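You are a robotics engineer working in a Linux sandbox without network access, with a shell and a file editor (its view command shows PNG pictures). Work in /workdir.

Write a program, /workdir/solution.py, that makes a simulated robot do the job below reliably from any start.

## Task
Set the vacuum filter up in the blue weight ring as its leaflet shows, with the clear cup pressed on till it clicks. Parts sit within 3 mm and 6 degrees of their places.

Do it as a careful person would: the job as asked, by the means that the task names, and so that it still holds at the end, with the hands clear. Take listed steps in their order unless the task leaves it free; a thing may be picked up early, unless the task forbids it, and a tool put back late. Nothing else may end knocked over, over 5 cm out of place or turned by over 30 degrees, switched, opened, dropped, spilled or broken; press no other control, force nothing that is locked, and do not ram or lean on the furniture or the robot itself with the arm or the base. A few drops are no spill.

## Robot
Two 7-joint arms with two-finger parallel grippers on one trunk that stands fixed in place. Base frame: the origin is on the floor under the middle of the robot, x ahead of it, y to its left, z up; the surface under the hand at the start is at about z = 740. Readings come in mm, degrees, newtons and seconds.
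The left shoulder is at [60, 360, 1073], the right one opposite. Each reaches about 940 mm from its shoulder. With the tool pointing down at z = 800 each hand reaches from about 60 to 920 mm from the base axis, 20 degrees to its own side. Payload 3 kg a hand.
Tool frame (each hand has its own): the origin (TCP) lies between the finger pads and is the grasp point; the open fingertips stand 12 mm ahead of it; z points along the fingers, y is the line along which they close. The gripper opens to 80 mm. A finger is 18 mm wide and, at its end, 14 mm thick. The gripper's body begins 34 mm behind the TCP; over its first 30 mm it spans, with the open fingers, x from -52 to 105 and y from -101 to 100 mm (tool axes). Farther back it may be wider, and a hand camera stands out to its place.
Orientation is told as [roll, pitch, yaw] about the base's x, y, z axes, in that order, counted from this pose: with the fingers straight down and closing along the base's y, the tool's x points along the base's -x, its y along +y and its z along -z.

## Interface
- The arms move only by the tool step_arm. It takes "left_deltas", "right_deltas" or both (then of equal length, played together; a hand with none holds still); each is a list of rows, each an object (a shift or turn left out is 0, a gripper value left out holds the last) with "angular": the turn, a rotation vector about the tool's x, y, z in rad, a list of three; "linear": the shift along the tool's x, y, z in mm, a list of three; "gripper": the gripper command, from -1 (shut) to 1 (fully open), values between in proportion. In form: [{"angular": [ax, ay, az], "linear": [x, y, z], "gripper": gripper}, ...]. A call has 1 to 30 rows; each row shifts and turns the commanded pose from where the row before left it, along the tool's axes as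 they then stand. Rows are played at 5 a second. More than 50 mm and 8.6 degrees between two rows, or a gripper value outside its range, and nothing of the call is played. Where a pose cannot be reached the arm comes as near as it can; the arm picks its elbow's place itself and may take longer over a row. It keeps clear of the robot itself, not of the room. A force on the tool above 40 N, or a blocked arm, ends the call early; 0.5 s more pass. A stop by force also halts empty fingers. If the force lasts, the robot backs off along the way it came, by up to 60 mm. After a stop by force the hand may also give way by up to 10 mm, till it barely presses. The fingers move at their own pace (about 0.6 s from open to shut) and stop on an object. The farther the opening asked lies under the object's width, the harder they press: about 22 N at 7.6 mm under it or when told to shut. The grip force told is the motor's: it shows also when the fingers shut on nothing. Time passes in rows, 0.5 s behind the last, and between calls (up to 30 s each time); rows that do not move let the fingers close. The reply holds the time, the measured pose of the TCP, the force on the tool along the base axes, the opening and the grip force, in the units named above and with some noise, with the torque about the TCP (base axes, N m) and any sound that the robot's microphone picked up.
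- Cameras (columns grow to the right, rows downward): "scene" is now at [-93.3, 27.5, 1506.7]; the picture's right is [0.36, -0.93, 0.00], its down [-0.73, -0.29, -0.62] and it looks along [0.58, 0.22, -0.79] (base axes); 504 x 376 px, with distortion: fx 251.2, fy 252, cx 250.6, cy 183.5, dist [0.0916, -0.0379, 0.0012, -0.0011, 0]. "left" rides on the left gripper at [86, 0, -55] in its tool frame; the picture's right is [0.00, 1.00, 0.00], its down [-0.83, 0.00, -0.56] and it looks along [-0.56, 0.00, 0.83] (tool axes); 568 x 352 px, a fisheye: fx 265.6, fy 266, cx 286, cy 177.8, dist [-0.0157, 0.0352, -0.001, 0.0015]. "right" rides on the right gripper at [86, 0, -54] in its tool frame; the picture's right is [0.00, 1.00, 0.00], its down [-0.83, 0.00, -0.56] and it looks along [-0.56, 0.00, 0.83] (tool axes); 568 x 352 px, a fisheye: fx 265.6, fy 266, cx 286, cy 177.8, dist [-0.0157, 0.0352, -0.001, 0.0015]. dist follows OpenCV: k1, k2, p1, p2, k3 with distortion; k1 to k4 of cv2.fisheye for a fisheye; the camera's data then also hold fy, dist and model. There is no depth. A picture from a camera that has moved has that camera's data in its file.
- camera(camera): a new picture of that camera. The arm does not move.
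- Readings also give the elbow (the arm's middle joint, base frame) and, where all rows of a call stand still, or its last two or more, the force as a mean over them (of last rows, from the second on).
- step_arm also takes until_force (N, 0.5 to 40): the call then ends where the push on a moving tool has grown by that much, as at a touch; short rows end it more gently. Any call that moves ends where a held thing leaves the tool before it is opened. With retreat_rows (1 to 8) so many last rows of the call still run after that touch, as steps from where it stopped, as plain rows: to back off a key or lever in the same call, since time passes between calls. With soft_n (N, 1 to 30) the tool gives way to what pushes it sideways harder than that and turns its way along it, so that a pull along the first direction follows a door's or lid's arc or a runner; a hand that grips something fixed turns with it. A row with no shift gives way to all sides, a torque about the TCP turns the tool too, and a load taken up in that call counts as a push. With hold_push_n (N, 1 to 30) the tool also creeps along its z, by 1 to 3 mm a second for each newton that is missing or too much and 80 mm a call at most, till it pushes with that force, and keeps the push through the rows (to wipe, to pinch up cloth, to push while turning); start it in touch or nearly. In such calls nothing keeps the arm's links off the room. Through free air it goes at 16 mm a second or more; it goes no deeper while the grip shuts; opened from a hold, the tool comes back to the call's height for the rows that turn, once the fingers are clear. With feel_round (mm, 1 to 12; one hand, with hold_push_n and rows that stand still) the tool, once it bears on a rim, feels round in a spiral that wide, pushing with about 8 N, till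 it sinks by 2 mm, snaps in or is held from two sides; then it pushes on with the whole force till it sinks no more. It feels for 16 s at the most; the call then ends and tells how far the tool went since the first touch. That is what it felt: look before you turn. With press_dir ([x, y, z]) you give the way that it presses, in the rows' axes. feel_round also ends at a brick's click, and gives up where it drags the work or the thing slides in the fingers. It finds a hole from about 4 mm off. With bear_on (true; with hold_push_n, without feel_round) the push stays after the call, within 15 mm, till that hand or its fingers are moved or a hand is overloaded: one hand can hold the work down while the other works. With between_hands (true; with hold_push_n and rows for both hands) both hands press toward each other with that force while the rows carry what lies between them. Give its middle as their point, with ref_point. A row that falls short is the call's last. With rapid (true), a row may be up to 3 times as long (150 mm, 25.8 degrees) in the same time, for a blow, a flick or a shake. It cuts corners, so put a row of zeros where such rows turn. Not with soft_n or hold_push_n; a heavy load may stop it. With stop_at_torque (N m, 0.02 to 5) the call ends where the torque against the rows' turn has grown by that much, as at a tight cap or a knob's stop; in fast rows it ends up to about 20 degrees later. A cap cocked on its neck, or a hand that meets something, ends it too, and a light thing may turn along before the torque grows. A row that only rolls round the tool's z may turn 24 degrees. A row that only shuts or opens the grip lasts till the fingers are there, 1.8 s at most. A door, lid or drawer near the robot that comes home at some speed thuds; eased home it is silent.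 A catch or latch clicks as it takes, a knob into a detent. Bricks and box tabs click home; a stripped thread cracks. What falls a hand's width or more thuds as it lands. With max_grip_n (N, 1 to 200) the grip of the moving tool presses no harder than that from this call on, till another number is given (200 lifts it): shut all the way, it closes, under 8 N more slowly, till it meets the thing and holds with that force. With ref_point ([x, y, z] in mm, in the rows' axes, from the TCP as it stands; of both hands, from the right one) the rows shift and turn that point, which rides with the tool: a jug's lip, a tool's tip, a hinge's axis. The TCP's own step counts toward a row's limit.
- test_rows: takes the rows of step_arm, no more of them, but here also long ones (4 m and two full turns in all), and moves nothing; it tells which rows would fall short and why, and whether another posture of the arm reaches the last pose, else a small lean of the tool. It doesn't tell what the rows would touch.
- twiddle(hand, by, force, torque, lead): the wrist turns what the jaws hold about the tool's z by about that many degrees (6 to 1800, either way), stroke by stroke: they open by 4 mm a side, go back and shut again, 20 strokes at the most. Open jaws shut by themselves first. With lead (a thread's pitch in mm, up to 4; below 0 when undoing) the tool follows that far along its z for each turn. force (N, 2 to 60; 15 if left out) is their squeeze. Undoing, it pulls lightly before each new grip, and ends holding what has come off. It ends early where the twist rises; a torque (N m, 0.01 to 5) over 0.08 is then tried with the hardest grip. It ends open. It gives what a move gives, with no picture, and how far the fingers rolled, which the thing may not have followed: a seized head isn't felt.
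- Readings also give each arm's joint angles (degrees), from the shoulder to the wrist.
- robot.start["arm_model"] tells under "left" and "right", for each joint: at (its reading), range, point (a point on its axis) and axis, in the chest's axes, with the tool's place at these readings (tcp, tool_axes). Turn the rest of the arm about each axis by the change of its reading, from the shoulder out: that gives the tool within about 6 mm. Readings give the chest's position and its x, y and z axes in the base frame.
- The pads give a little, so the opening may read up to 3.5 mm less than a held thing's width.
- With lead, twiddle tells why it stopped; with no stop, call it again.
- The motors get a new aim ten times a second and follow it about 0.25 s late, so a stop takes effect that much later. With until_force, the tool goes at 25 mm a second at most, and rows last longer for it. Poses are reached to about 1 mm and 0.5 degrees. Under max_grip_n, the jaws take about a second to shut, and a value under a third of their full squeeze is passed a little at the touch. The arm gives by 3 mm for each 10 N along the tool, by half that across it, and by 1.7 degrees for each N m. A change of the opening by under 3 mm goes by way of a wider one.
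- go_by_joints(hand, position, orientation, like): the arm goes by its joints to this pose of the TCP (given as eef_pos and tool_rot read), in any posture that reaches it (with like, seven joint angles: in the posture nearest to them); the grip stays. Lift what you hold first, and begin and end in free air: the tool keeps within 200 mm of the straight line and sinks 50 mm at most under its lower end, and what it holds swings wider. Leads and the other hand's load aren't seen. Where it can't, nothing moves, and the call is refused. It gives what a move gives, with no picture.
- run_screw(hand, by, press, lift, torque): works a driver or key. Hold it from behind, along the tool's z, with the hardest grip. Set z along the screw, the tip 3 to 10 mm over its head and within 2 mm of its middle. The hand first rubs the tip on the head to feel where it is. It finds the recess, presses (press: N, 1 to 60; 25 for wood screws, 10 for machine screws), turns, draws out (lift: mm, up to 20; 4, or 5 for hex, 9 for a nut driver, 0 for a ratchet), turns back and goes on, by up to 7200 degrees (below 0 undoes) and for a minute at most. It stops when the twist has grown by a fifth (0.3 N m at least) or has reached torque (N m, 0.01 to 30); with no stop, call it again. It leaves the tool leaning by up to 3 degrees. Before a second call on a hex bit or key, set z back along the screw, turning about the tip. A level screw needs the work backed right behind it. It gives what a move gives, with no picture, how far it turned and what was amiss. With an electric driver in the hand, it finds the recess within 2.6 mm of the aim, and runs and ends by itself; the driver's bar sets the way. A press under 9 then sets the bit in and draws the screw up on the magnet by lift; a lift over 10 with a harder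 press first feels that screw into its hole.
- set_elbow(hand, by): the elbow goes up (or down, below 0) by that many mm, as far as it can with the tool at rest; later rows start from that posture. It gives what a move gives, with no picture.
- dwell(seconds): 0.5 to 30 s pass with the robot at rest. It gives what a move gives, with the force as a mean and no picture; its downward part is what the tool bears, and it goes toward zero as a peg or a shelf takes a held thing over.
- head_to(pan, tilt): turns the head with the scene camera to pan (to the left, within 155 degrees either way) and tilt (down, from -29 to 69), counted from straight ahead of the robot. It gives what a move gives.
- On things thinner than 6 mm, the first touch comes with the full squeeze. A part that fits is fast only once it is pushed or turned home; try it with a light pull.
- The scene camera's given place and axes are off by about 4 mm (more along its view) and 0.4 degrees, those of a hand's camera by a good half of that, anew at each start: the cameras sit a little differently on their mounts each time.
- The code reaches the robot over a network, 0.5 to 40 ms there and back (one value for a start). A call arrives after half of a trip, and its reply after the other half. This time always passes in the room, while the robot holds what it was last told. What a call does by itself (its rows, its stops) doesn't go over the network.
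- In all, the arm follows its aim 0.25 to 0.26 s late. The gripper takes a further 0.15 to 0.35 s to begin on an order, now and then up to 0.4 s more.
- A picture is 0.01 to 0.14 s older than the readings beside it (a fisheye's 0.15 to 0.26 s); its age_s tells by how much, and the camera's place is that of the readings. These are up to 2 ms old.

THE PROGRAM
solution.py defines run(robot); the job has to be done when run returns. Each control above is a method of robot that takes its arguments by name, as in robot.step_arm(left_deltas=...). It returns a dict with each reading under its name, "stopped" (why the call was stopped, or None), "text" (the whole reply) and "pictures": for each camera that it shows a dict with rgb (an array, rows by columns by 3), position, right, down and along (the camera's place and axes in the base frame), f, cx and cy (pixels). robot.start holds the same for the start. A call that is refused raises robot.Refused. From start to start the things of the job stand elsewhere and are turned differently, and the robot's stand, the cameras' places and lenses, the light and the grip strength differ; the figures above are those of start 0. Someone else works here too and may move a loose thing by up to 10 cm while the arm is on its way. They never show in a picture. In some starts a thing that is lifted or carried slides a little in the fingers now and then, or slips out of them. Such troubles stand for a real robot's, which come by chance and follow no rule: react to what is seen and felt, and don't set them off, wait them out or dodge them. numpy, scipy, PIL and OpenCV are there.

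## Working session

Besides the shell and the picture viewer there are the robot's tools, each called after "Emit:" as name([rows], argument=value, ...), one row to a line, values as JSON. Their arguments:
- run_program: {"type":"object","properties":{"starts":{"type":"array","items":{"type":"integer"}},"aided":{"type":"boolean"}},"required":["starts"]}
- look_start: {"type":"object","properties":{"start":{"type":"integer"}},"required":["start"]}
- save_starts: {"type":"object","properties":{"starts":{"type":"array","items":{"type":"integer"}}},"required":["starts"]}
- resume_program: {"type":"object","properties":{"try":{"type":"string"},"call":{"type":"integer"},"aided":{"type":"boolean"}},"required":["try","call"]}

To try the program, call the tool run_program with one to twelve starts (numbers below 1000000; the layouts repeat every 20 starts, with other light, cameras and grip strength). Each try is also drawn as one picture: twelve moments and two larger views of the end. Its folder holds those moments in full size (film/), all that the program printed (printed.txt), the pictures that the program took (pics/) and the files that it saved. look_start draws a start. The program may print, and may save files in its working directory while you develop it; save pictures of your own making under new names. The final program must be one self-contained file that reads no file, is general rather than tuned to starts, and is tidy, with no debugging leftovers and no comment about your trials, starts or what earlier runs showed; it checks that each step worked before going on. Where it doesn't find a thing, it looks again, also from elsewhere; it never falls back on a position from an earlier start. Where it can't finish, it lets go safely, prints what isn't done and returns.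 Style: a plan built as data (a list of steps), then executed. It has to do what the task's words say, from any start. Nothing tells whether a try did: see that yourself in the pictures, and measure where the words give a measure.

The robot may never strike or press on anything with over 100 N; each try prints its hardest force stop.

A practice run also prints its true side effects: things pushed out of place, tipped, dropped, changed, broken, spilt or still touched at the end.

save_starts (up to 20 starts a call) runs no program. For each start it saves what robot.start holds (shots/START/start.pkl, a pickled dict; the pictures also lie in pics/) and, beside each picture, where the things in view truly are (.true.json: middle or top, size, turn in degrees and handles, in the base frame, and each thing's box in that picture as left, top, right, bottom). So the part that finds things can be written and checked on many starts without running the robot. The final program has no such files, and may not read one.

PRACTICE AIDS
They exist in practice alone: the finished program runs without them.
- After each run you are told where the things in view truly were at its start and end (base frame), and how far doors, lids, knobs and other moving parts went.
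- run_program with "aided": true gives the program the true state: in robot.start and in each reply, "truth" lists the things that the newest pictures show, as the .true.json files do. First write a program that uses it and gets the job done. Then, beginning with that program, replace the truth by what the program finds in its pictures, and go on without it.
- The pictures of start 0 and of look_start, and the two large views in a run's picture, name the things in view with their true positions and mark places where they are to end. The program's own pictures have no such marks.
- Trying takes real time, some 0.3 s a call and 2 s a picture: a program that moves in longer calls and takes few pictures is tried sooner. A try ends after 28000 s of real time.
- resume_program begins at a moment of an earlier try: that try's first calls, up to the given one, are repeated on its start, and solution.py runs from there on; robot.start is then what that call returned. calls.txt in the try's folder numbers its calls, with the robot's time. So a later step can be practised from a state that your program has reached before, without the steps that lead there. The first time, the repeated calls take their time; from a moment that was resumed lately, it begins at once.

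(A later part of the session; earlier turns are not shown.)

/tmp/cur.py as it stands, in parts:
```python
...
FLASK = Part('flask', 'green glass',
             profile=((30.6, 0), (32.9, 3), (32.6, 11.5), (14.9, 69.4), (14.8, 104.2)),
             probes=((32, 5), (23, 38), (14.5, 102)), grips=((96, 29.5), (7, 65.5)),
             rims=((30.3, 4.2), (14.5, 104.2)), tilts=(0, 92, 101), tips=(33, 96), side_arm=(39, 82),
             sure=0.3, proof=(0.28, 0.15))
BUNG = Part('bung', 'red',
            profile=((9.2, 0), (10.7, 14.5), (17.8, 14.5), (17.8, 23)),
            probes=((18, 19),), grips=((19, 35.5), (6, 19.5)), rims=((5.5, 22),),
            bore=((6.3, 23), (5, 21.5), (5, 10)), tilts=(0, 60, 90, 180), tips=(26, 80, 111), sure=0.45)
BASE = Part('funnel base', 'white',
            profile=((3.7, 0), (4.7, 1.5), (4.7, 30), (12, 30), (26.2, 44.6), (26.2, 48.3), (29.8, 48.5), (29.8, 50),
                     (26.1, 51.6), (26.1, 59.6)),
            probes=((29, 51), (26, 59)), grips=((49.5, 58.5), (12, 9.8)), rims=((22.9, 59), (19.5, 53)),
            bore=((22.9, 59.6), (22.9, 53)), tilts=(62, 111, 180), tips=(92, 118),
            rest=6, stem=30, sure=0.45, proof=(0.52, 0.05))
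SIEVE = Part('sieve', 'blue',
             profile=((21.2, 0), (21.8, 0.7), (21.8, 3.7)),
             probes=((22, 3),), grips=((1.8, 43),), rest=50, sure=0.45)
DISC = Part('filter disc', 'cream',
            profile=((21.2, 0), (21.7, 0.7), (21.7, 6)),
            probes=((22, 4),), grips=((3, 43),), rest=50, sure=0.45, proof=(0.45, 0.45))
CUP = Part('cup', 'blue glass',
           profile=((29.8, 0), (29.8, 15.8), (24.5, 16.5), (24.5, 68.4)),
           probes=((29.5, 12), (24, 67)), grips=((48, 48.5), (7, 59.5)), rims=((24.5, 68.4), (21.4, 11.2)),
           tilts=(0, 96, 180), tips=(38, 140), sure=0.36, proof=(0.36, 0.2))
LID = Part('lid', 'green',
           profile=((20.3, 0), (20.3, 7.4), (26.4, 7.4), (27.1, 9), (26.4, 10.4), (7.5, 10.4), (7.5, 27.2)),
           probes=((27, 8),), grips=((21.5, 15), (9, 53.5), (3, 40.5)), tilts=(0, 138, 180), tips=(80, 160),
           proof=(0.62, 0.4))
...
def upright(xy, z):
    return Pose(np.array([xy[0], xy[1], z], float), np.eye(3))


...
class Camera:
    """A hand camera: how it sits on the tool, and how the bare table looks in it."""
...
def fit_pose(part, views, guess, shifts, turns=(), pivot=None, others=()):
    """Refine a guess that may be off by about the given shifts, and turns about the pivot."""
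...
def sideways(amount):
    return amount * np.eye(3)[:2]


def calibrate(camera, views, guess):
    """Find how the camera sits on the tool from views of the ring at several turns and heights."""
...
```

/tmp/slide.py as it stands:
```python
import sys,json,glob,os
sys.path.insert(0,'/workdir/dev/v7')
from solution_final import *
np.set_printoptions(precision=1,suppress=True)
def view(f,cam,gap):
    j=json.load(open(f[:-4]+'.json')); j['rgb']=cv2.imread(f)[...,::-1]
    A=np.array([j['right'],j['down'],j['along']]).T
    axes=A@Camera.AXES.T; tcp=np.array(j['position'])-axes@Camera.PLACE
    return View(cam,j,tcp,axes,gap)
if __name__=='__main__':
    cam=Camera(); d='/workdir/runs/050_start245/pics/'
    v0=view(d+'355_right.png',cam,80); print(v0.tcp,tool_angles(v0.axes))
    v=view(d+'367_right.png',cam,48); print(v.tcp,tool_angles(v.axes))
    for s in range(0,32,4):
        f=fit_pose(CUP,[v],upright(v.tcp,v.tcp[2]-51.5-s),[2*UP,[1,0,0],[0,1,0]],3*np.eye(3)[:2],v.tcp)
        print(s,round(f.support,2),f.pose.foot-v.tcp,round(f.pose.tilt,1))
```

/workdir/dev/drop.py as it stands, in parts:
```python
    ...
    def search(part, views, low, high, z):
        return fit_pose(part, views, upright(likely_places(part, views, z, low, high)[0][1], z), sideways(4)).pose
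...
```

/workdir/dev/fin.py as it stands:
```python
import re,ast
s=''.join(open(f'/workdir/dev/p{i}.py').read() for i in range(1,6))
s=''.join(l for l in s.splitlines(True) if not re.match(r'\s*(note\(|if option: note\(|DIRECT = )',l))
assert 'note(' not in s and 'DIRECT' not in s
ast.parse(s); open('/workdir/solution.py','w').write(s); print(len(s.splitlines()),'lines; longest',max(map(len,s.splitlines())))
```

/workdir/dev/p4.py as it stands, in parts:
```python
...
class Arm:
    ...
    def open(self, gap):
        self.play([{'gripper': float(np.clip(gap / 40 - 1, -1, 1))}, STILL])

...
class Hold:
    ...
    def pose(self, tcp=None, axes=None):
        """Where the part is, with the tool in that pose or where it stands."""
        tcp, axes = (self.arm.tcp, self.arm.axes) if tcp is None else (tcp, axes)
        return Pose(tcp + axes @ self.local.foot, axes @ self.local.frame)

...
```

```bash
cd /workdir; for d in runs/051_*; do echo == $d; grep -E "INJECT slide|(slid|down) +(flask|bung|funnel base|cup|lid)|target +funnel base|left the tool" $d/notes.txt | sed -e 's/foot \[[^]]*\]//' -e 's/array//g' -e 's/  */ /g' | cut -c1-190; done
```

```text
== runs/051_start136
 INJECT slide flask 11.2
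 87 v16 slid flask sup 0.53/338 tilt 0.2 err [ 0.5 -0.5 0.3] ttilt 0 holderr [ 0.5 -0.5 11.3] by [ 0. 0. -11.] [(0.53, ([ 0., 0., -11.]))]
 93 v16 down flask off [0.2 0.4 0.3] True clicks 0 force [2.2, -1.9, -0.5]
 INJECT slide bung 5.0
 [call 120 t 162] [] stopped in row 1 (right hand): the held thing left the tool; the comma [378.7, 497.6, 1081.1] [429.2, 176.3, 898.2]
 179 v30 slid bung sup 0.93/78 tilt 0.3 err [-0.7 -0.2 0.1] ttilt 0 holderr [-0.7 -0.2 -0. ] by [0. 0. 0.1] [(0.22, ([ 0. , 0. , -3.9]))]
 190 v30 down bung off [0. 0.5 0.4] True clicks 0 force [0.1, 0.1, 0.0]
 INJECT slide funnel base 3.2
 214 v34 slid funnel base sup 0.77/273 tilt 0.3 err [-0.4 -0.5 -0.1] ttilt 0 holderr [-0.4 -0.5 2.8] by [ 0. 0. -2.9] [(0.71, ([ 1.4, 0.8, -3.6]))]
 223 v34 down funnel base off [ 0.3 -0.1 0.1] True clicks 0 force [0.8, -0.5, 0.6]
 251 v38 target funnel base sup 0.66/276 tilt 0.0 err [ 0.1 0.3 -0.2] ttilt 0
 282 v42 target funnel base sup 0.69/207 tilt 0.0 err [-0.1 -0.2 -0.2] ttilt 0
 INJECT slide cup 23.6
 319 v46 slid cup sup 0.23/247 tilt 0.1 err [ 0. 0. 15.7] ttilt 0 holderr [ 0. 0. 23.1] by [ 0. 0. -7.4] [(0.46, ([ 0. , 0. , -23.4])), (0.46, ([ 0. , 0. , -23.4]))]
 319 v46 target funnel base sup 0.51/214 tilt 0.0 err [-0.3 0.6 -0.2] ttilt 0
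 325 v46 down cup off [ 0.7 0.5 -0.2] True clicks 1 force [1.7, -0.4, 1.4]
 INJECT slide lid 6.0
 353 v50 slid lid sup 0.79/99 tilt 0.3 err [-0.1 -0.7 -0.9] ttilt 0 holderr [-0.1 -0.7 6. ] by [ 0. 0. -6.9] [(0.79, ([ 0. , 0. , -6.9]))]
 360 v50 down lid off [-0.2 0.4 -0.9] True clicks 1 force [-0.2, 0.0, 0.1]
== runs/051_start164
 INJECT slide flask 9.0
 83 v16 slid flask sup 0.65/338 tilt 0.2 err [-0.2 -0.1 0.7] ttilt 0 holderr [-0.2 -0.1 9.3] by [ 0. 0. -8.7] [(0.64, ([ 0. , 0. , -8.7]))]
 92 v16 down flask off [ 0.5 -0.1 0.4] True clicks 0 force [-0.3, -0.1, 0.6]
 INJECT slide bung 5.4
 173 v30 slid bung sup 0.97/83 tilt 0.3 err [ 0.2 -0.3 -0.2] ttilt 0 holderr [ 0.2 -0.3 4.9] by [ 0. 0. -5.1] []
 185 v30 down bung off [-0.1 -0.3 0.3] True clicks 0 force [0.1, 0.9, 1.9]
 INJECT slide funnel base 5.3
 215 v34 slid funnel base sup 0.61/268 tilt 0.1 err [-0.4 -0.2 0.4] ttilt 0 holderr [-0.4 -0.2 4.2] by [ 0. 0. -3.7] [(0.61, ([ 0. , 0. , -3.7]))]
 225 v34 down funnel base off [0.2 0.7 0.5] True clicks 0 force [0.7, -0.1, 0.8]
 254 v38 target funnel base sup 0.65/305 tilt 0.0 err [-0. -0.1 -0.2] ttilt 0
 287 v42 target funnel base sup 0.68/206 tilt 0.0 err [-0.3 0.2 -0.2] ttilt 0
 INJECT slide cup 20.5
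 [call 323 t 452] ['heard: thud'] stopped in row 8 (left hand): the held thing left the tool; the comman [619.4, 93.0, 984.2] [379.5, -500.4, 1080.2]
 389 v56 slid cup sup 0.26/226 tilt 0.3 err [ 0.1 -0.2 15.5] ttilt 1 holderr [ 0.1 -0.2 20.5] by [ 0. 0. -5.] [(0.53, ([ 0. , 0. , -20.5])), (0.54, ([ 0. , 0. , -20.5]))]
 389 v56 target funnel base sup 0.68/211 tilt 0.0 err [-0.9 0.3 -0.2] ttilt 0
 394 v56 down cup off [-0.6 -1.1 0. ] True clicks 1 force [0.6, 0.7, 1.2]
 INJECT slide lid 7.5
 425 v60 slid lid sup 0.93/107 tilt 0.3 err [-0.1 -0.1 -1. ] ttilt 0 holderr [-0.1 -0.1 7.3] by [ 0. 0. -8.4] [(0.92, ([ 0. , 0. , -8.4]))]
 429 v60 down lid off [-0.6 -0.7 -0.8] True clicks 1 force [-1.4, 0.3, 1.0]
== runs/051_start201
 INJECT slide flask 7.5
 88 v16 slid flask sup 0.59/329 tilt 0.4 err [0.5 0.5 0.2] ttilt 0 holderr [0.5 0.5 7.1] by [ 0. 0. -7.] [(0.6, ([ 0., 0., -7.]))]
 99 v16 down flask off [0.2 1. 0.4] True clicks 0 force [0.1, -0.3, 0.5]
 INJECT slide bung 4.2
 128 v20 slid bung sup 0.93/77 tilt 0.1 err [ 0.2 -0.6 0.2] ttilt 0 holderr [ 0.2 -0.6 3.9] by [ 0. 0. -3.7] [(0.93, ([ 0. , 0. , -3.7]))]
 137 v20 down bung off [ 0.1 -0.4 0.3] True clicks 0 force [0.0, -0.1, 0.3]
 INJECT slide funnel base 4.4
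 170 v24 slid funnel base sup 0.72/274 tilt 0.1 err [ 0.6 -0.1 -0.1] ttilt 0 holderr [ 0.6 -0.1 4.2] by [ 0. 0. -4.3] [(0.72, ([ 0. , 0. , -4.3]))]
 181 v24 down funnel base off [-0.3 0.4 0.3] True clicks 0 force [0.1, 0.1, -0.5]
 206 v28 target funnel base sup 0.64/258 tilt 0.0 err [-0. -0. -0.2] ttilt 0
 239 v32 target funnel base sup 0.63/219 tilt 0.0 err [ 0. 0.3 -0.2] ttilt 0
 INJECT slide cup 23.0
 271 v36 slid cup sup 0.24/259 tilt 0.3 err [ 0.3 -0.2 16.4] ttilt 0 holderr [ 0.3 -0.2 23.3] by [ 0. 0. -6.9] [(0.62, ([ 0. , 0. , -22.6])), (0.63, ([ 0. , 0. , -22.6]))]
 271 v36 target funnel base sup 0.54/224 tilt 0.0 err [-0.5 -0.3 -0.2] ttilt 0
 278 v36 down cup off [-0.3 1.2 0.3] True clicks 1 force [-0.9, 0.1, 1.4]
 INJECT slide lid 8.6
 308 v40 slid lid sup 0.87/109 tilt 0.1 err [-0.1 0.4 -1.2] ttilt 1 holderr [-0.1 0.4 8.1] by [ 0. 0. -9.3] [(0.87, ([ 0. , 0. , -9.3]))]
 315 v40 down lid off [ 0.7 -0.1 -0.9] True clicks 1 force [0.1, -0.3, 0.6]
== runs/051_start210
 INJECT slide flask 9.6
 83 v16 slid flask sup 0.71/341 tilt 0.2 err [0.3 0.6 0.3] ttilt 0 holderr [ 0.3 0.6 10.1] by [ 0. 0. -9.7] [(0.71, ([ 0. , 0. , -9.8]))]
 88 v16 down flask off [ 0.1 -0.4 0.4] True clicks 0 force [-1.3, 0.5, -0.5]
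 INJECT slide bung 4.5
 116 v20 slid bung sup 0.94/83 tilt 0.1 err [ 0.3 -0.3 0.2] ttilt 0 holderr [ 0.3 -0.3 4.1] by [ 0. 0. -3.9] []
 125 v20 down bung off [-0.2 -0.2 0. ] True clicks 0 force [0.2, 0.2, 1.5]
 INJECT slide funnel base 4.5
 151 v24 slid funnel base sup 0.78/273 tilt 0.3 err [-0. -0.4 -0.3] ttilt 0 holderr [-0. -0.4 3.2] by [ 0. 0. -3.5] [(0.78, ([ 0. , 0. , -3.5]))]
 163 v24 down funnel base off [-0.9 0.1 0.3] True clicks 0 force [0.9, -0.8, 0.2]
 186 v28 target funnel base sup 0.68/303 tilt 0.0 err [-0.4 -0.3 -0.2] ttilt 0
 224 v32 target funnel base sup 0.74/214 tilt 0.0 err [-0.2 -0.6 -0.2] ttilt 0
 INJECT slide cup 22.3
 260 v36 slid cup sup 0.31/231 tilt 0.3 err [-0.4 0.1 15.4] ttilt 0 holderr [-0.4 0.1 22.2] by [ 0. 0. -6.8] [(0.62, ([ 0. , 0. , -22.4])), (0.62, ([ 0. , 0. , -22.4]))]
 260 v36 target funnel base sup 0.64/214 tilt 0.0 err [-0.6 -0.8 -0.2] ttilt 0
 267 v36 down cup off [ 0. 0.2 -0.1] True clicks 1 force [-0.6, 0.3, 0.2]
 INJECT slide lid 9.5
 300 v40 slid lid sup 0.88/107 tilt 0.2 err [ 0.2 -0.2 -1. ] ttilt 0 holderr [ 0.2 -0.2 9.6] by [ 0. 0. -10.6] [(0.88, ([ 0. , 0. , -10.7]))]
 306 v40 down lid off [ 1.6 -0.7 -1.2] True clicks 1 force [-0.9, 0.0, 0.0]
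== runs/051_start215
 INJECT slide flask 6.9
 80 v16 slid flask sup 0.64/339 tilt 0.2 err [ 0.5 -0.6 0.5] ttilt 0 holderr [ 0.5 -0.6 7.2] by [ 0. 0. -6.8] [(0.64, ([ 0. , 0. , -6.8]))]
 87 v16 down flask off [ 0.2 -0.2 0.4] True clicks 0 force [0.8, -0.4, 0.1]
 INJECT slide bung 6.2
 118 v20 slid bung sup 0.91/85 tilt 0.6 err [ 0.2 -0. 0.6] ttilt 1 holderr [ 0.2 -0. 5.9] by [ 0. 0. -5.3] []
 128 v20 down bung off [-0.1 0.2 0.5] True clicks 0 force [0.5, 0.0, -0.4]
 INJECT slide funnel base 4.6
 155 v24 slid funnel base sup 0.73/257 tilt 0.1 err [-0.1 -0.4 0.3] ttilt 0 holderr [-0.1 -0.4 4.5] by [ 0. 0. -4.2] [(0.73, ([ 0. , 0. , -4.2]))]
 167 v24 down funnel base off [0. 0.8 0.2] True clicks 0 force [0.4, 0.3, 0.1]
 194 v28 target funnel base sup 0.64/279 tilt 0.0 err [ 0.4 -0.2 -0.2] ttilt 0
 228 v32 target funnel base sup 0.70/197 tilt 0.0 err [ 0.1 -0.4 -0.2] ttilt 0
 INJECT slide cup 17.2
 263 v36 slid cup sup 0.21/223 tilt 0.1 err [ 0.2 0.1 16.1] ttilt 0 holderr [ 0.2 0.1 18. ] by [ 0. 0. -1.9] [(0.6, ([ 0. , 0. , -17.3])), (0.6, ([ 0. , 0. , -17.3]))]
 263 v36 target funnel base sup 0.62/215 tilt 0.0 err [-0.2 -0.5 -0.2] ttilt 0
 270 v36 down cup off [0.3 1. 0. ] True clicks 1 force [0.3, 0.8, 1.6]
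 INJECT slide lid 6.1
 303 v40 slid lid sup 0.75/113 tilt 0.1 err [0.3 0.4 0.2] ttilt 0 holderr [0.3 0.4 6.4] by [ 0. 0. -6.3] [(0.75, ([ 0. , 0. , -6.3]))]
 306 v40 down lid off [ 0. -0.7 -0. ] True clicks 1 force [0.4, -0.5, 0.8]
== runs/051_start245
 INJECT slide flask 8.2
 134 v26 slid flask sup 0.61/335 tilt 0.1 err [ 0.6 0.4 -0.1] ttilt 0 holderr [0.6 0.4 8. ] by [ 0. 0. -8.1] [(0.61, ([ 0. , 0. , -8.1]))]
 146 v26 down flask off [ 1.1 -0.3 0.3] True clicks 0 force [-0.4, -0.1, 0.3]
 INJECT slide bung 5.2
 [call 180 t 264] [] stopped in row 7 (left hand): the held thing left the tool; the comman [419.0, -123.2, 895.6] [380.4, -500.1, 1080.1]
 259 v43 slid bung sup 0.88/83 tilt 0.2 err [0.3 0.2 0.9] ttilt 1 holderr [0.3 0.2 0.7] by [0. 0. 0.2] []
 270 v43 down bung off [-0.1 0.5 0.7] True clicks 0 force [0.2, 0.9, 0.0]
 INJECT slide funnel base 3.8
 304 v47 slid funnel base sup 0.71/266 tilt 0.3 err [ 0.3 0. -0.3] ttilt 0 holderr [0.3 0. 3.4] by [ 0. 0. -3.7] [(0.72, ([ 0. , 0. , -3.7]))]
 316 v47 down funnel base off [0.1 0.9 0.4] True clicks 0 force [0.2, -0.4, 0.0]
 344 v51 target funnel base sup 0.63/278 tilt 0.0 err [-0.2 0.1 -0.2] ttilt 0
 379 v55 target funnel base sup 0.59/217 tilt 0.0 err [ 0.2 0.4 -0.2] ttilt 0
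 INJECT slide cup 17.6
 417 v59 slid cup sup 0.27/221 tilt 0.2 err [-0. -0.1 15.7] ttilt 0 holderr [-0. -0.1 17.4] by [ 0. 0. -1.7] [(0.63, ([ 0. , 0. , -17.4])), (0.63, ([ 0. , 0. , -17.4]))]
 417 v59 target funnel base sup 0.54/222 tilt 0.0 err [-0.2 -0.1 -0.2] ttilt 0
 423 v59 down cup off [ 0.3 -0.2 0.1] True clicks 1 force [0.1, 0.4, 0.9]
 INJECT slide lid 7.5
 450 v63 slid lid sup 0.91/105 tilt 0.2 err [-0. 0.6 -0.8] ttilt 0 holderr [-0. 0.6 7.3] by [ 0. 0. -8.2] [(0.91, ([ 0. , 0. , -8.2]))]
 457 v63 down lid off [ 0.2 0. -0.7] True clicks 1 force [0.2, 0.0, 0.5]
```

```bash
cd /workdir; python3 - <<'E'
import glob,re,numpy as np
np.set_printoptions(precision=1,suppress=True,linewidth=200)
R={}
for f in sorted(glob.glob('runs/03[5-9]*/notes.txt')+glob.glob('runs/0[45]*/notes.txt')):
    ring=None;P={}
    for l in open(f):
        m=re.search(r' (cal|ring|placed|target) +(\D+?) +sup ([\d.]+)/\d+ foot \[(.*?)\]',l)
        if m:
            xy=np.array(m.group(4).split()[:2],float)
            if m.group(2)=='weight ring':
                if m.group(1)=='cal': ring=xy
            elif m.group(1)=='placed': P[m.group(2)]=xy
    if ring is None or 'lid' not in P: continue
    d={k:np.linalg.norm(v-ring) for k,v in P.items()}
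    for k,v in d.items(): R.setdefault(k,[]).append(v)
    if max(d.values())>1.8: print(f[5:17],{k:(v-ring) for k,v in P.items()})
for k,v in R.items(): print(k,len(v),np.percentile(v,[50,90,100]))
E
cat > /tmp/m230.py <<'E'
import sys; sys.path.insert(0,'/tmp')
from slide import *
d='/workdir/runs/049_start230/pics/'
fs=sorted(glob.glob(d+'*.png'),key=lambda f:int(os.path.basename(f).split('_')[0]))[3:]
cams={'left':Camera(),'right':Camera()}
V=[view(f,cams[f.split('_')[-1][:-4]],60) for f in fs]
ring=upright((570,-49),740)
for sl in (slice(6,10),slice(10,14)):
    f=calibrate(V[sl][0].camera,V[sl],ring); print('ring',f.support,f.pose.foot)
print(len(V))
for i,(p,z) in enumerate([(FLASK,748),(BUNG,838),(BASE,831),(SIEVE,884),(DISC,888),(CUP,882),(LID,943)]):
    f=fit_pose(p,[V[17+4*i]],upright((571,-48),z),sideways(1.5),others=[(BASE,upright((571.5,-48),831))] if p.flat else []); print(p.name,round(f.support,2),f.pose.foot)
E
python3 /tmp/m230.py
```

```text
035_start201 {'flask': array([1.4, 0.8]), 'bung': array([ 0.4, -0.2]), 'funnel base': array([ 0.3, -0.5]), 'sieve': array([ 1.9, -0.1]), 'filter disc': array([ 0.6, -0.2]), 'cup': array([ 0.5, -0.2]), 'lid': array([ 0.3, -0.5])}
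035_start204 {'flask': array([0.7, 2. ]), 'bung': array([-0.5,  0.3]), 'funnel base': array([0.1, 1.2]), 'sieve': array([-0.1,  2.3]), 'filter disc': array([-0.8,  1.2]), 'cup': array([-1.4,  0.2]), 'lid': array([-1.3,  0. ])}
035_start207 {'flask': array([ 1.5, -1.5]), 'bung': array([-0.4, -0.5]), 'funnel base': array([ 1.3, -0.1]), 'sieve': array([0.9, 0.6]), 'filter disc': array([-0.4,  0.4]), 'cup': array([ 0. , -0.6]), 'lid': array([-0.6,  0.3])}
036_start213 {'flask': array([ 0.8, -0.4]), 'bung': array([0.6, 0.1]), 'funnel base': array([1., 1.]), 'sieve': array([1.4, 1.3]), 'filter disc': array([0.8, 1. ]), 'cup': array([0.8, 0.1]), 'lid': array([-0.6,  0.7])}
036_start215 {'flask': array([1.5, 0. ]), 'bung': array([1. , 1.5]), 'funnel base': array([-0.4,  0.2]), 'sieve': array([-0.6, -0.7]), 'filter disc': array([-0.2,  0.8]), 'cup': array([-0.1, -0.5]), 'lid': array([0. , 0.2])}
036_start216 {'flask': array([ 1. , -1.2]), 'bung': array([ 1.2, -0.1]), 'funnel base': array([1.6, 0.1]), 'sieve': array([ 1.9, -0.6]), 'filter disc': array([ 1.3, -0.5]), 'cup': array([1.2, 0. ]), 'lid': array([ 1.9, -0.5])}
036_start218 {'flask': array([ 2.3, -1. ]), 'bung': array([0.6, 0. ]), 'funnel base': array([ 0.2, -0.2]), 'sieve': array([ 0.9, -0.6]), 'filter disc': array([1.2, 1.8]), 'cup': array([0.6, 0.2]), 'lid': array([0.3, 0. ])}
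037_start132 {'flask': array([ 1. , -0.3]), 'bung': array([ 1.5, -0.2]), 'funnel base': array([ 2.3, -0.3]), 'sieve': array([ 3.7, -3.6]), 'filter disc': array([ 0.8, -0.9]), 'cup': array([ 0. , -0.7]), 'lid': array([ 0.3, -1.7])}
037_start133 {'flask': array([1.6, 0.7]), 'bung': array([ 0.4, -0.3]), 'funnel base': array([ 1.2, -0.1]), 'sieve': array([ 0.8, -1.9]), 'filter disc': array([0.5, 0.3]), 'cup': array([ 0., -1.]), 'lid': array([ 0.9, -0.9])}
037_start134 {'flask': array([-43.6, -31.6]), 'bung': array([-44., -31.]), 'funnel base': array([-44.1, -32. ]), 'filter disc': array([-43.8, -32.7]), 'cup': array([-44. , -33.3]), 'lid': array([-44. , -32.5])}
037_start136 {'flask': array([0.1, 0.1]), 'bung': array([-0.6, -0.4]), 'funnel base': array([ 0.1, -0.3]), 'sieve': array([ 1.2, -0.1]), 'filter disc': array([ 2.1, -0.4]), 'cup': array([0.8, 0.5]), 'lid': array([0.5, 0.9])}
042_start143 {'flask': array([2.6, 1.1]), 'bung': array([ 0.3, -0.8]), 'funnel base': array([0.5, 0. ]), 'sieve': array([0.8, 0.3]), 'filter disc': array([0.3, 0.3]), 'cup': array([1.4, 0.1]), 'lid': array([0.2, 0.4])}
044_start130 {'flask': array([ 1.2, -0.1]), 'bung': array([ 1.1, -0.1]), 'funnel base': array([ 1.1, -0.5]), 'sieve': array([ 2.7, -0.7]), 'filter disc': array([0.5, 0.4]), 'cup': array([ 0.8, -1.3]), 'lid': array([ 0.9, -1.6])}
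044_start140 {'flask': array([ 0.7, -1.1]), 'bung': array([ 0.7, -1.4]), 'funnel base': array([ 0.9, -1.1]), 'sieve': array([ 1.1, -1.6]), 'filter disc': array([ 1.1, -0.1]), 'cup': array([ 0.7, -1.3]), 'lid': array([ 0.9, -2.3])}
045_start152 {'flask': array([-0.7, -0.5]), 'bung': array([-0.6, -0.1]), 'funnel base': array([1.8, 0.2]), 'sieve': array([ 1.1, -1.4]), 'filter disc': array([ 0.1, -0.5]), 'cup': array([-0.4,  0.4]), 'lid': array([ 0.5, -0.2])}
045_start155 {'flask': array([ 1.9, -0.5]), 'bung': array([0.8, 0.2]), 'funnel base': array([ 0.5, -0.8]), 'sieve': array([1.1, 0.3]), 'filter disc': array([0.6, 0.5]), 'cup': array([ 0.6, -0.4]), 'lid': array([0.5, 0. ])}
047_start156 {'flask': array([-0.3, -0.4]), 'bung': array([ 0. , -0.9]), 'funnel base': array([-4., -2.]), 'sieve': array([ 0.2, -0.2]), 'filter disc': array([ 0.6, -0.7]), 'cup': array([ 0.2, -0.2]), 'lid': array([ 0.1, -0.2])}
047_start157 {'flask': array([-0.1, -0.5]), 'bung': array([ 0.8, -0.8]), 'funnel base': array([ 0.1, -1.6]), 'sieve': array([ 0.2, -1.8]), 'filter disc': array([1.6, 0.2]), 'cup': array([ 1. , -0.7]), 'lid': array([ 0.2, -0.5])}
048_start161 {'flask': array([-0.1,  0. ]), 'bung': array([ 0.3, -0.7]), 'funnel base': array([1.3, 0.4]), 'sieve': array([2.4, 0.5]), 'filter disc': array([0.7, 0.2]), 'cup': array([ 1.5, -0.3]), 'lid': array([-0.3, -0.2])}
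048_start162 {'flask': array([0.5, 0.3]), 'bung': array([0. , 0.3]), 'funnel base': array([0.5, 1.1]), 'sieve': array([1.2, 1.4]), 'filter disc': array([0.3, 0.2]), 'cup': array([0.1, 0.2]), 'lid': array([-0.2, -0.6])}
048_start174 {'flask': array([0.4, 0.1]), 'bung': array([-0.2, -0.2]), 'funnel base': array([1.3, 0.5]), 'sieve': array([ 0.9, -0.5]), 'filter disc': array([1.3, 1.4]), 'cup': array([1.1, 0.9]), 'lid': array([0.2, 1.1])}
051_start245 {'flask': array([ 0.6, -1.1]), 'bung': array([0.2, 0. ]), 'funnel base': array([-0.2, -0.1]), 'sieve': array([1.8, 0.4]), 'filter disc': array([ 1.1, -0.3]), 'cup': array([ 0.1, -0.7]), 'lid': array([ 0.5, -0.6])}
flask 50 [ 1.2  2.  53.8]
bung 50 [ 0.6  1.2 53.8]
funnel base 50 [ 1.   1.7 54.5]
sieve 49 [1.2 2.  5.2]
filter disc 50 [ 0.8  1.6 54.7]
cup 50 [ 0.8  1.4 55.2]
lid 50 [ 0.6  1.6 54.7]
ring 0.9245451470020841 [569.1 -48.4 740. ]
ring 0.9487987637580668 [570.7 -49.2 740. ]
42
flask 0.61 [569.2 -48.1 748. ]
bung 0.97 [569.8 -47.6 838. ]
funnel base 0.77 [569.5 -47.8 831. ]
sieve 0.98 [569.4 -48.2 884. ]
filter disc 0.72 [570.9 -47.5 888. ]
cup 0.8 [570.  -47.9 882. ]
lid 0.9 [568.8 -47.8 943. ]
```

```bash
cd /workdir/dev; python3 fin.py; mkdir -p v8; cp p?.py v8/; cp ../solution.py v8/solution_final.py; diff v7/solution_final.py v8/solution_final.py
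```

```text
1663 lines; longest 120
648a649
> HEADROOM = 22
853a855
>     slid: float = 0.0    # how far the pictures show it to have slid down
875a878,887
>     def slack(self, axes):
>         """How far the part may slide down before it leaves the fingers, with the tool so turned."""
>         tcp = np.zeros(3)
>         top = self.part.hull(self.pose(tcp, axes))[:, 2].max()
>         return float(np.clip(top - self.arm.fingers(tcp, axes, self.width)[:, 2].min(), 4, 35))
> 
>     def headroom(self, axes):
>         """The room to keep under the part, so that it passes over things even if it has slid."""
>         return max(HEADROOM, self.slack(axes) + 10)
> 
969,970c981,983
<                 bodies.append((self.hold.part.hull(self.hold.pose(point, frame)), 0))
<             return all(min(self.distance(points).min(), points[:, 2].min() - TABLE) - radius > 18
---
>                 sunk = point - (self.hold.headroom(frame) - HEADROOM) * UP
>                 bodies.append((self.hold.part.hull(self.hold.pose(sunk, frame)), 0))
>             return all(min(self.distance(points).min(), points[:, 2].min() - TABLE) - radius > HEADROOM - 4
1048c1061,1066
<     """Pictures of a point from several sides, taken from about that height over it."""
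---
>     """Pictures of a point from several sides, taken from about that height over it.
> 
>     Parts that have left their places together may still stand on one another, so the hand keeps above them.
>     """
>     if len(bench.astray) > 1:
>         height = max(height, *(bench.places[part].at(part.height)[2] + 40 - point[2] for part in bench.astray))
1353,1354c1371,1378
< def measure_hold(bench, view, trust):
<     """See how the part sits in the fingers: it may have slid down, shifted or turned.
---
> def fit_held(bench, view, guess, trust):
>     """The held part's pose near the guess. With trust, a slide is preferred unless the picture clearly shows more."""
>     part, arm = bench.hold.part, bench.hold.arm
>     others, (x, y, z) = bench.others(part), arm.axes.T
>     slid = fit_pose(part, [view], guess, [3.5 * UP], others=others)
>     free = fit_pose(part, [view], slid.pose, [x, 0.7 * y, 2 * z], [4 * y, 1.5 * x], arm.tcp, others)
>     moved = np.linalg.norm((free.pose.foot - slid.pose.foot)[:2]) > 1.5 or angle_between(free.pose.axis, guess.axis) > 3
>     return free if not trust or (moved and free.support > slid.support + 0.1) else slid
1356,1357c1380,1382
<     With trust, a slide is preferred unless the picture clearly shows more.
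<     """
---
> 
> def measure_hold(bench, view, trust):
>     """See how the part sits in the fingers: it may have slid down, shifted or turned."""
1361,1365c1386,1390
<     pose, others, (x, y, z) = hold.pose(), bench.others(hold.part), hold.arm.axes.T
<     slid = fit_pose(hold.part, [view], pose.shifted(-3 * UP), [3.5 * UP], others=others)
<     free = fit_pose(hold.part, [view], slid.pose, [x, 0.7 * y, 2 * z], [4 * y, 1.5 * x], hold.arm.tcp, others)
<     moved = np.linalg.norm((free.pose.foot - slid.pose.foot)[:2]) > 1.5 or angle_between(free.pose.axis, pose.axis) > 3
<     fit = free if not trust or (moved and free.support > slid.support + 0.1) else slid
---
>     drops = np.arange(3 - 10 * round(hold.slid / 10), hold.slack(hold.arm.axes), 10)
>     fit, *farther = (fit_held(bench, view, hold.pose().shifted(-drop * UP), trust) for drop in sorted(drops, key=abs))
>     for other in farther:
>         if other.support > fit.support + 0.1:
>             fit = other
1366a1392
>         hold.slid = max(0.0, hold.slid + hold.pose().foot[2] - fit.pose.foot[2])
1391c1417
<     bench.travel(arm, tcp + 25 * UP, axes)
---
>     bench.travel(arm, tcp + hold.headroom(axes) * UP, axes)
1480c1506
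<     bench.travel(arm, tcp + (entry + 22) * UP, axes)
---
>     bench.travel(arm, tcp + (entry + bench.hold.headroom(axes)) * UP, axes)
1490,1494c1516,1522
<     arm.move(tcp + (entry + 4) * UP, axes, 10, within=0.5)
<     touched = entry > 12 and arm.feel(tcp + 5 * UP, axes, step.push, 4)
<     if entry > 12 and not touched:
<         arm.move(tcp + 5 * UP, axes, within=0.5)
<     touched = touched or arm.feel(tcp - 6 * UP, axes, step.push, 3)
---
>     arm.move(np.r_[tcp[:2], arm.tcp[2]], axes, 10, within=1.5)
>     for rise in (entry + 4, 5) if entry > 12 else (entry + 4,):
>         touched = arm.feel(tcp + rise * UP, axes, max(step.push, 5), 4)
>         if touched:
>             break
>         arm.move(tcp + rise * UP, axes, within=0.5)
>     touched = touched or arm.feel(tcp - (6 + bench.hold.slid) * UP, axes, step.push, 3)
```

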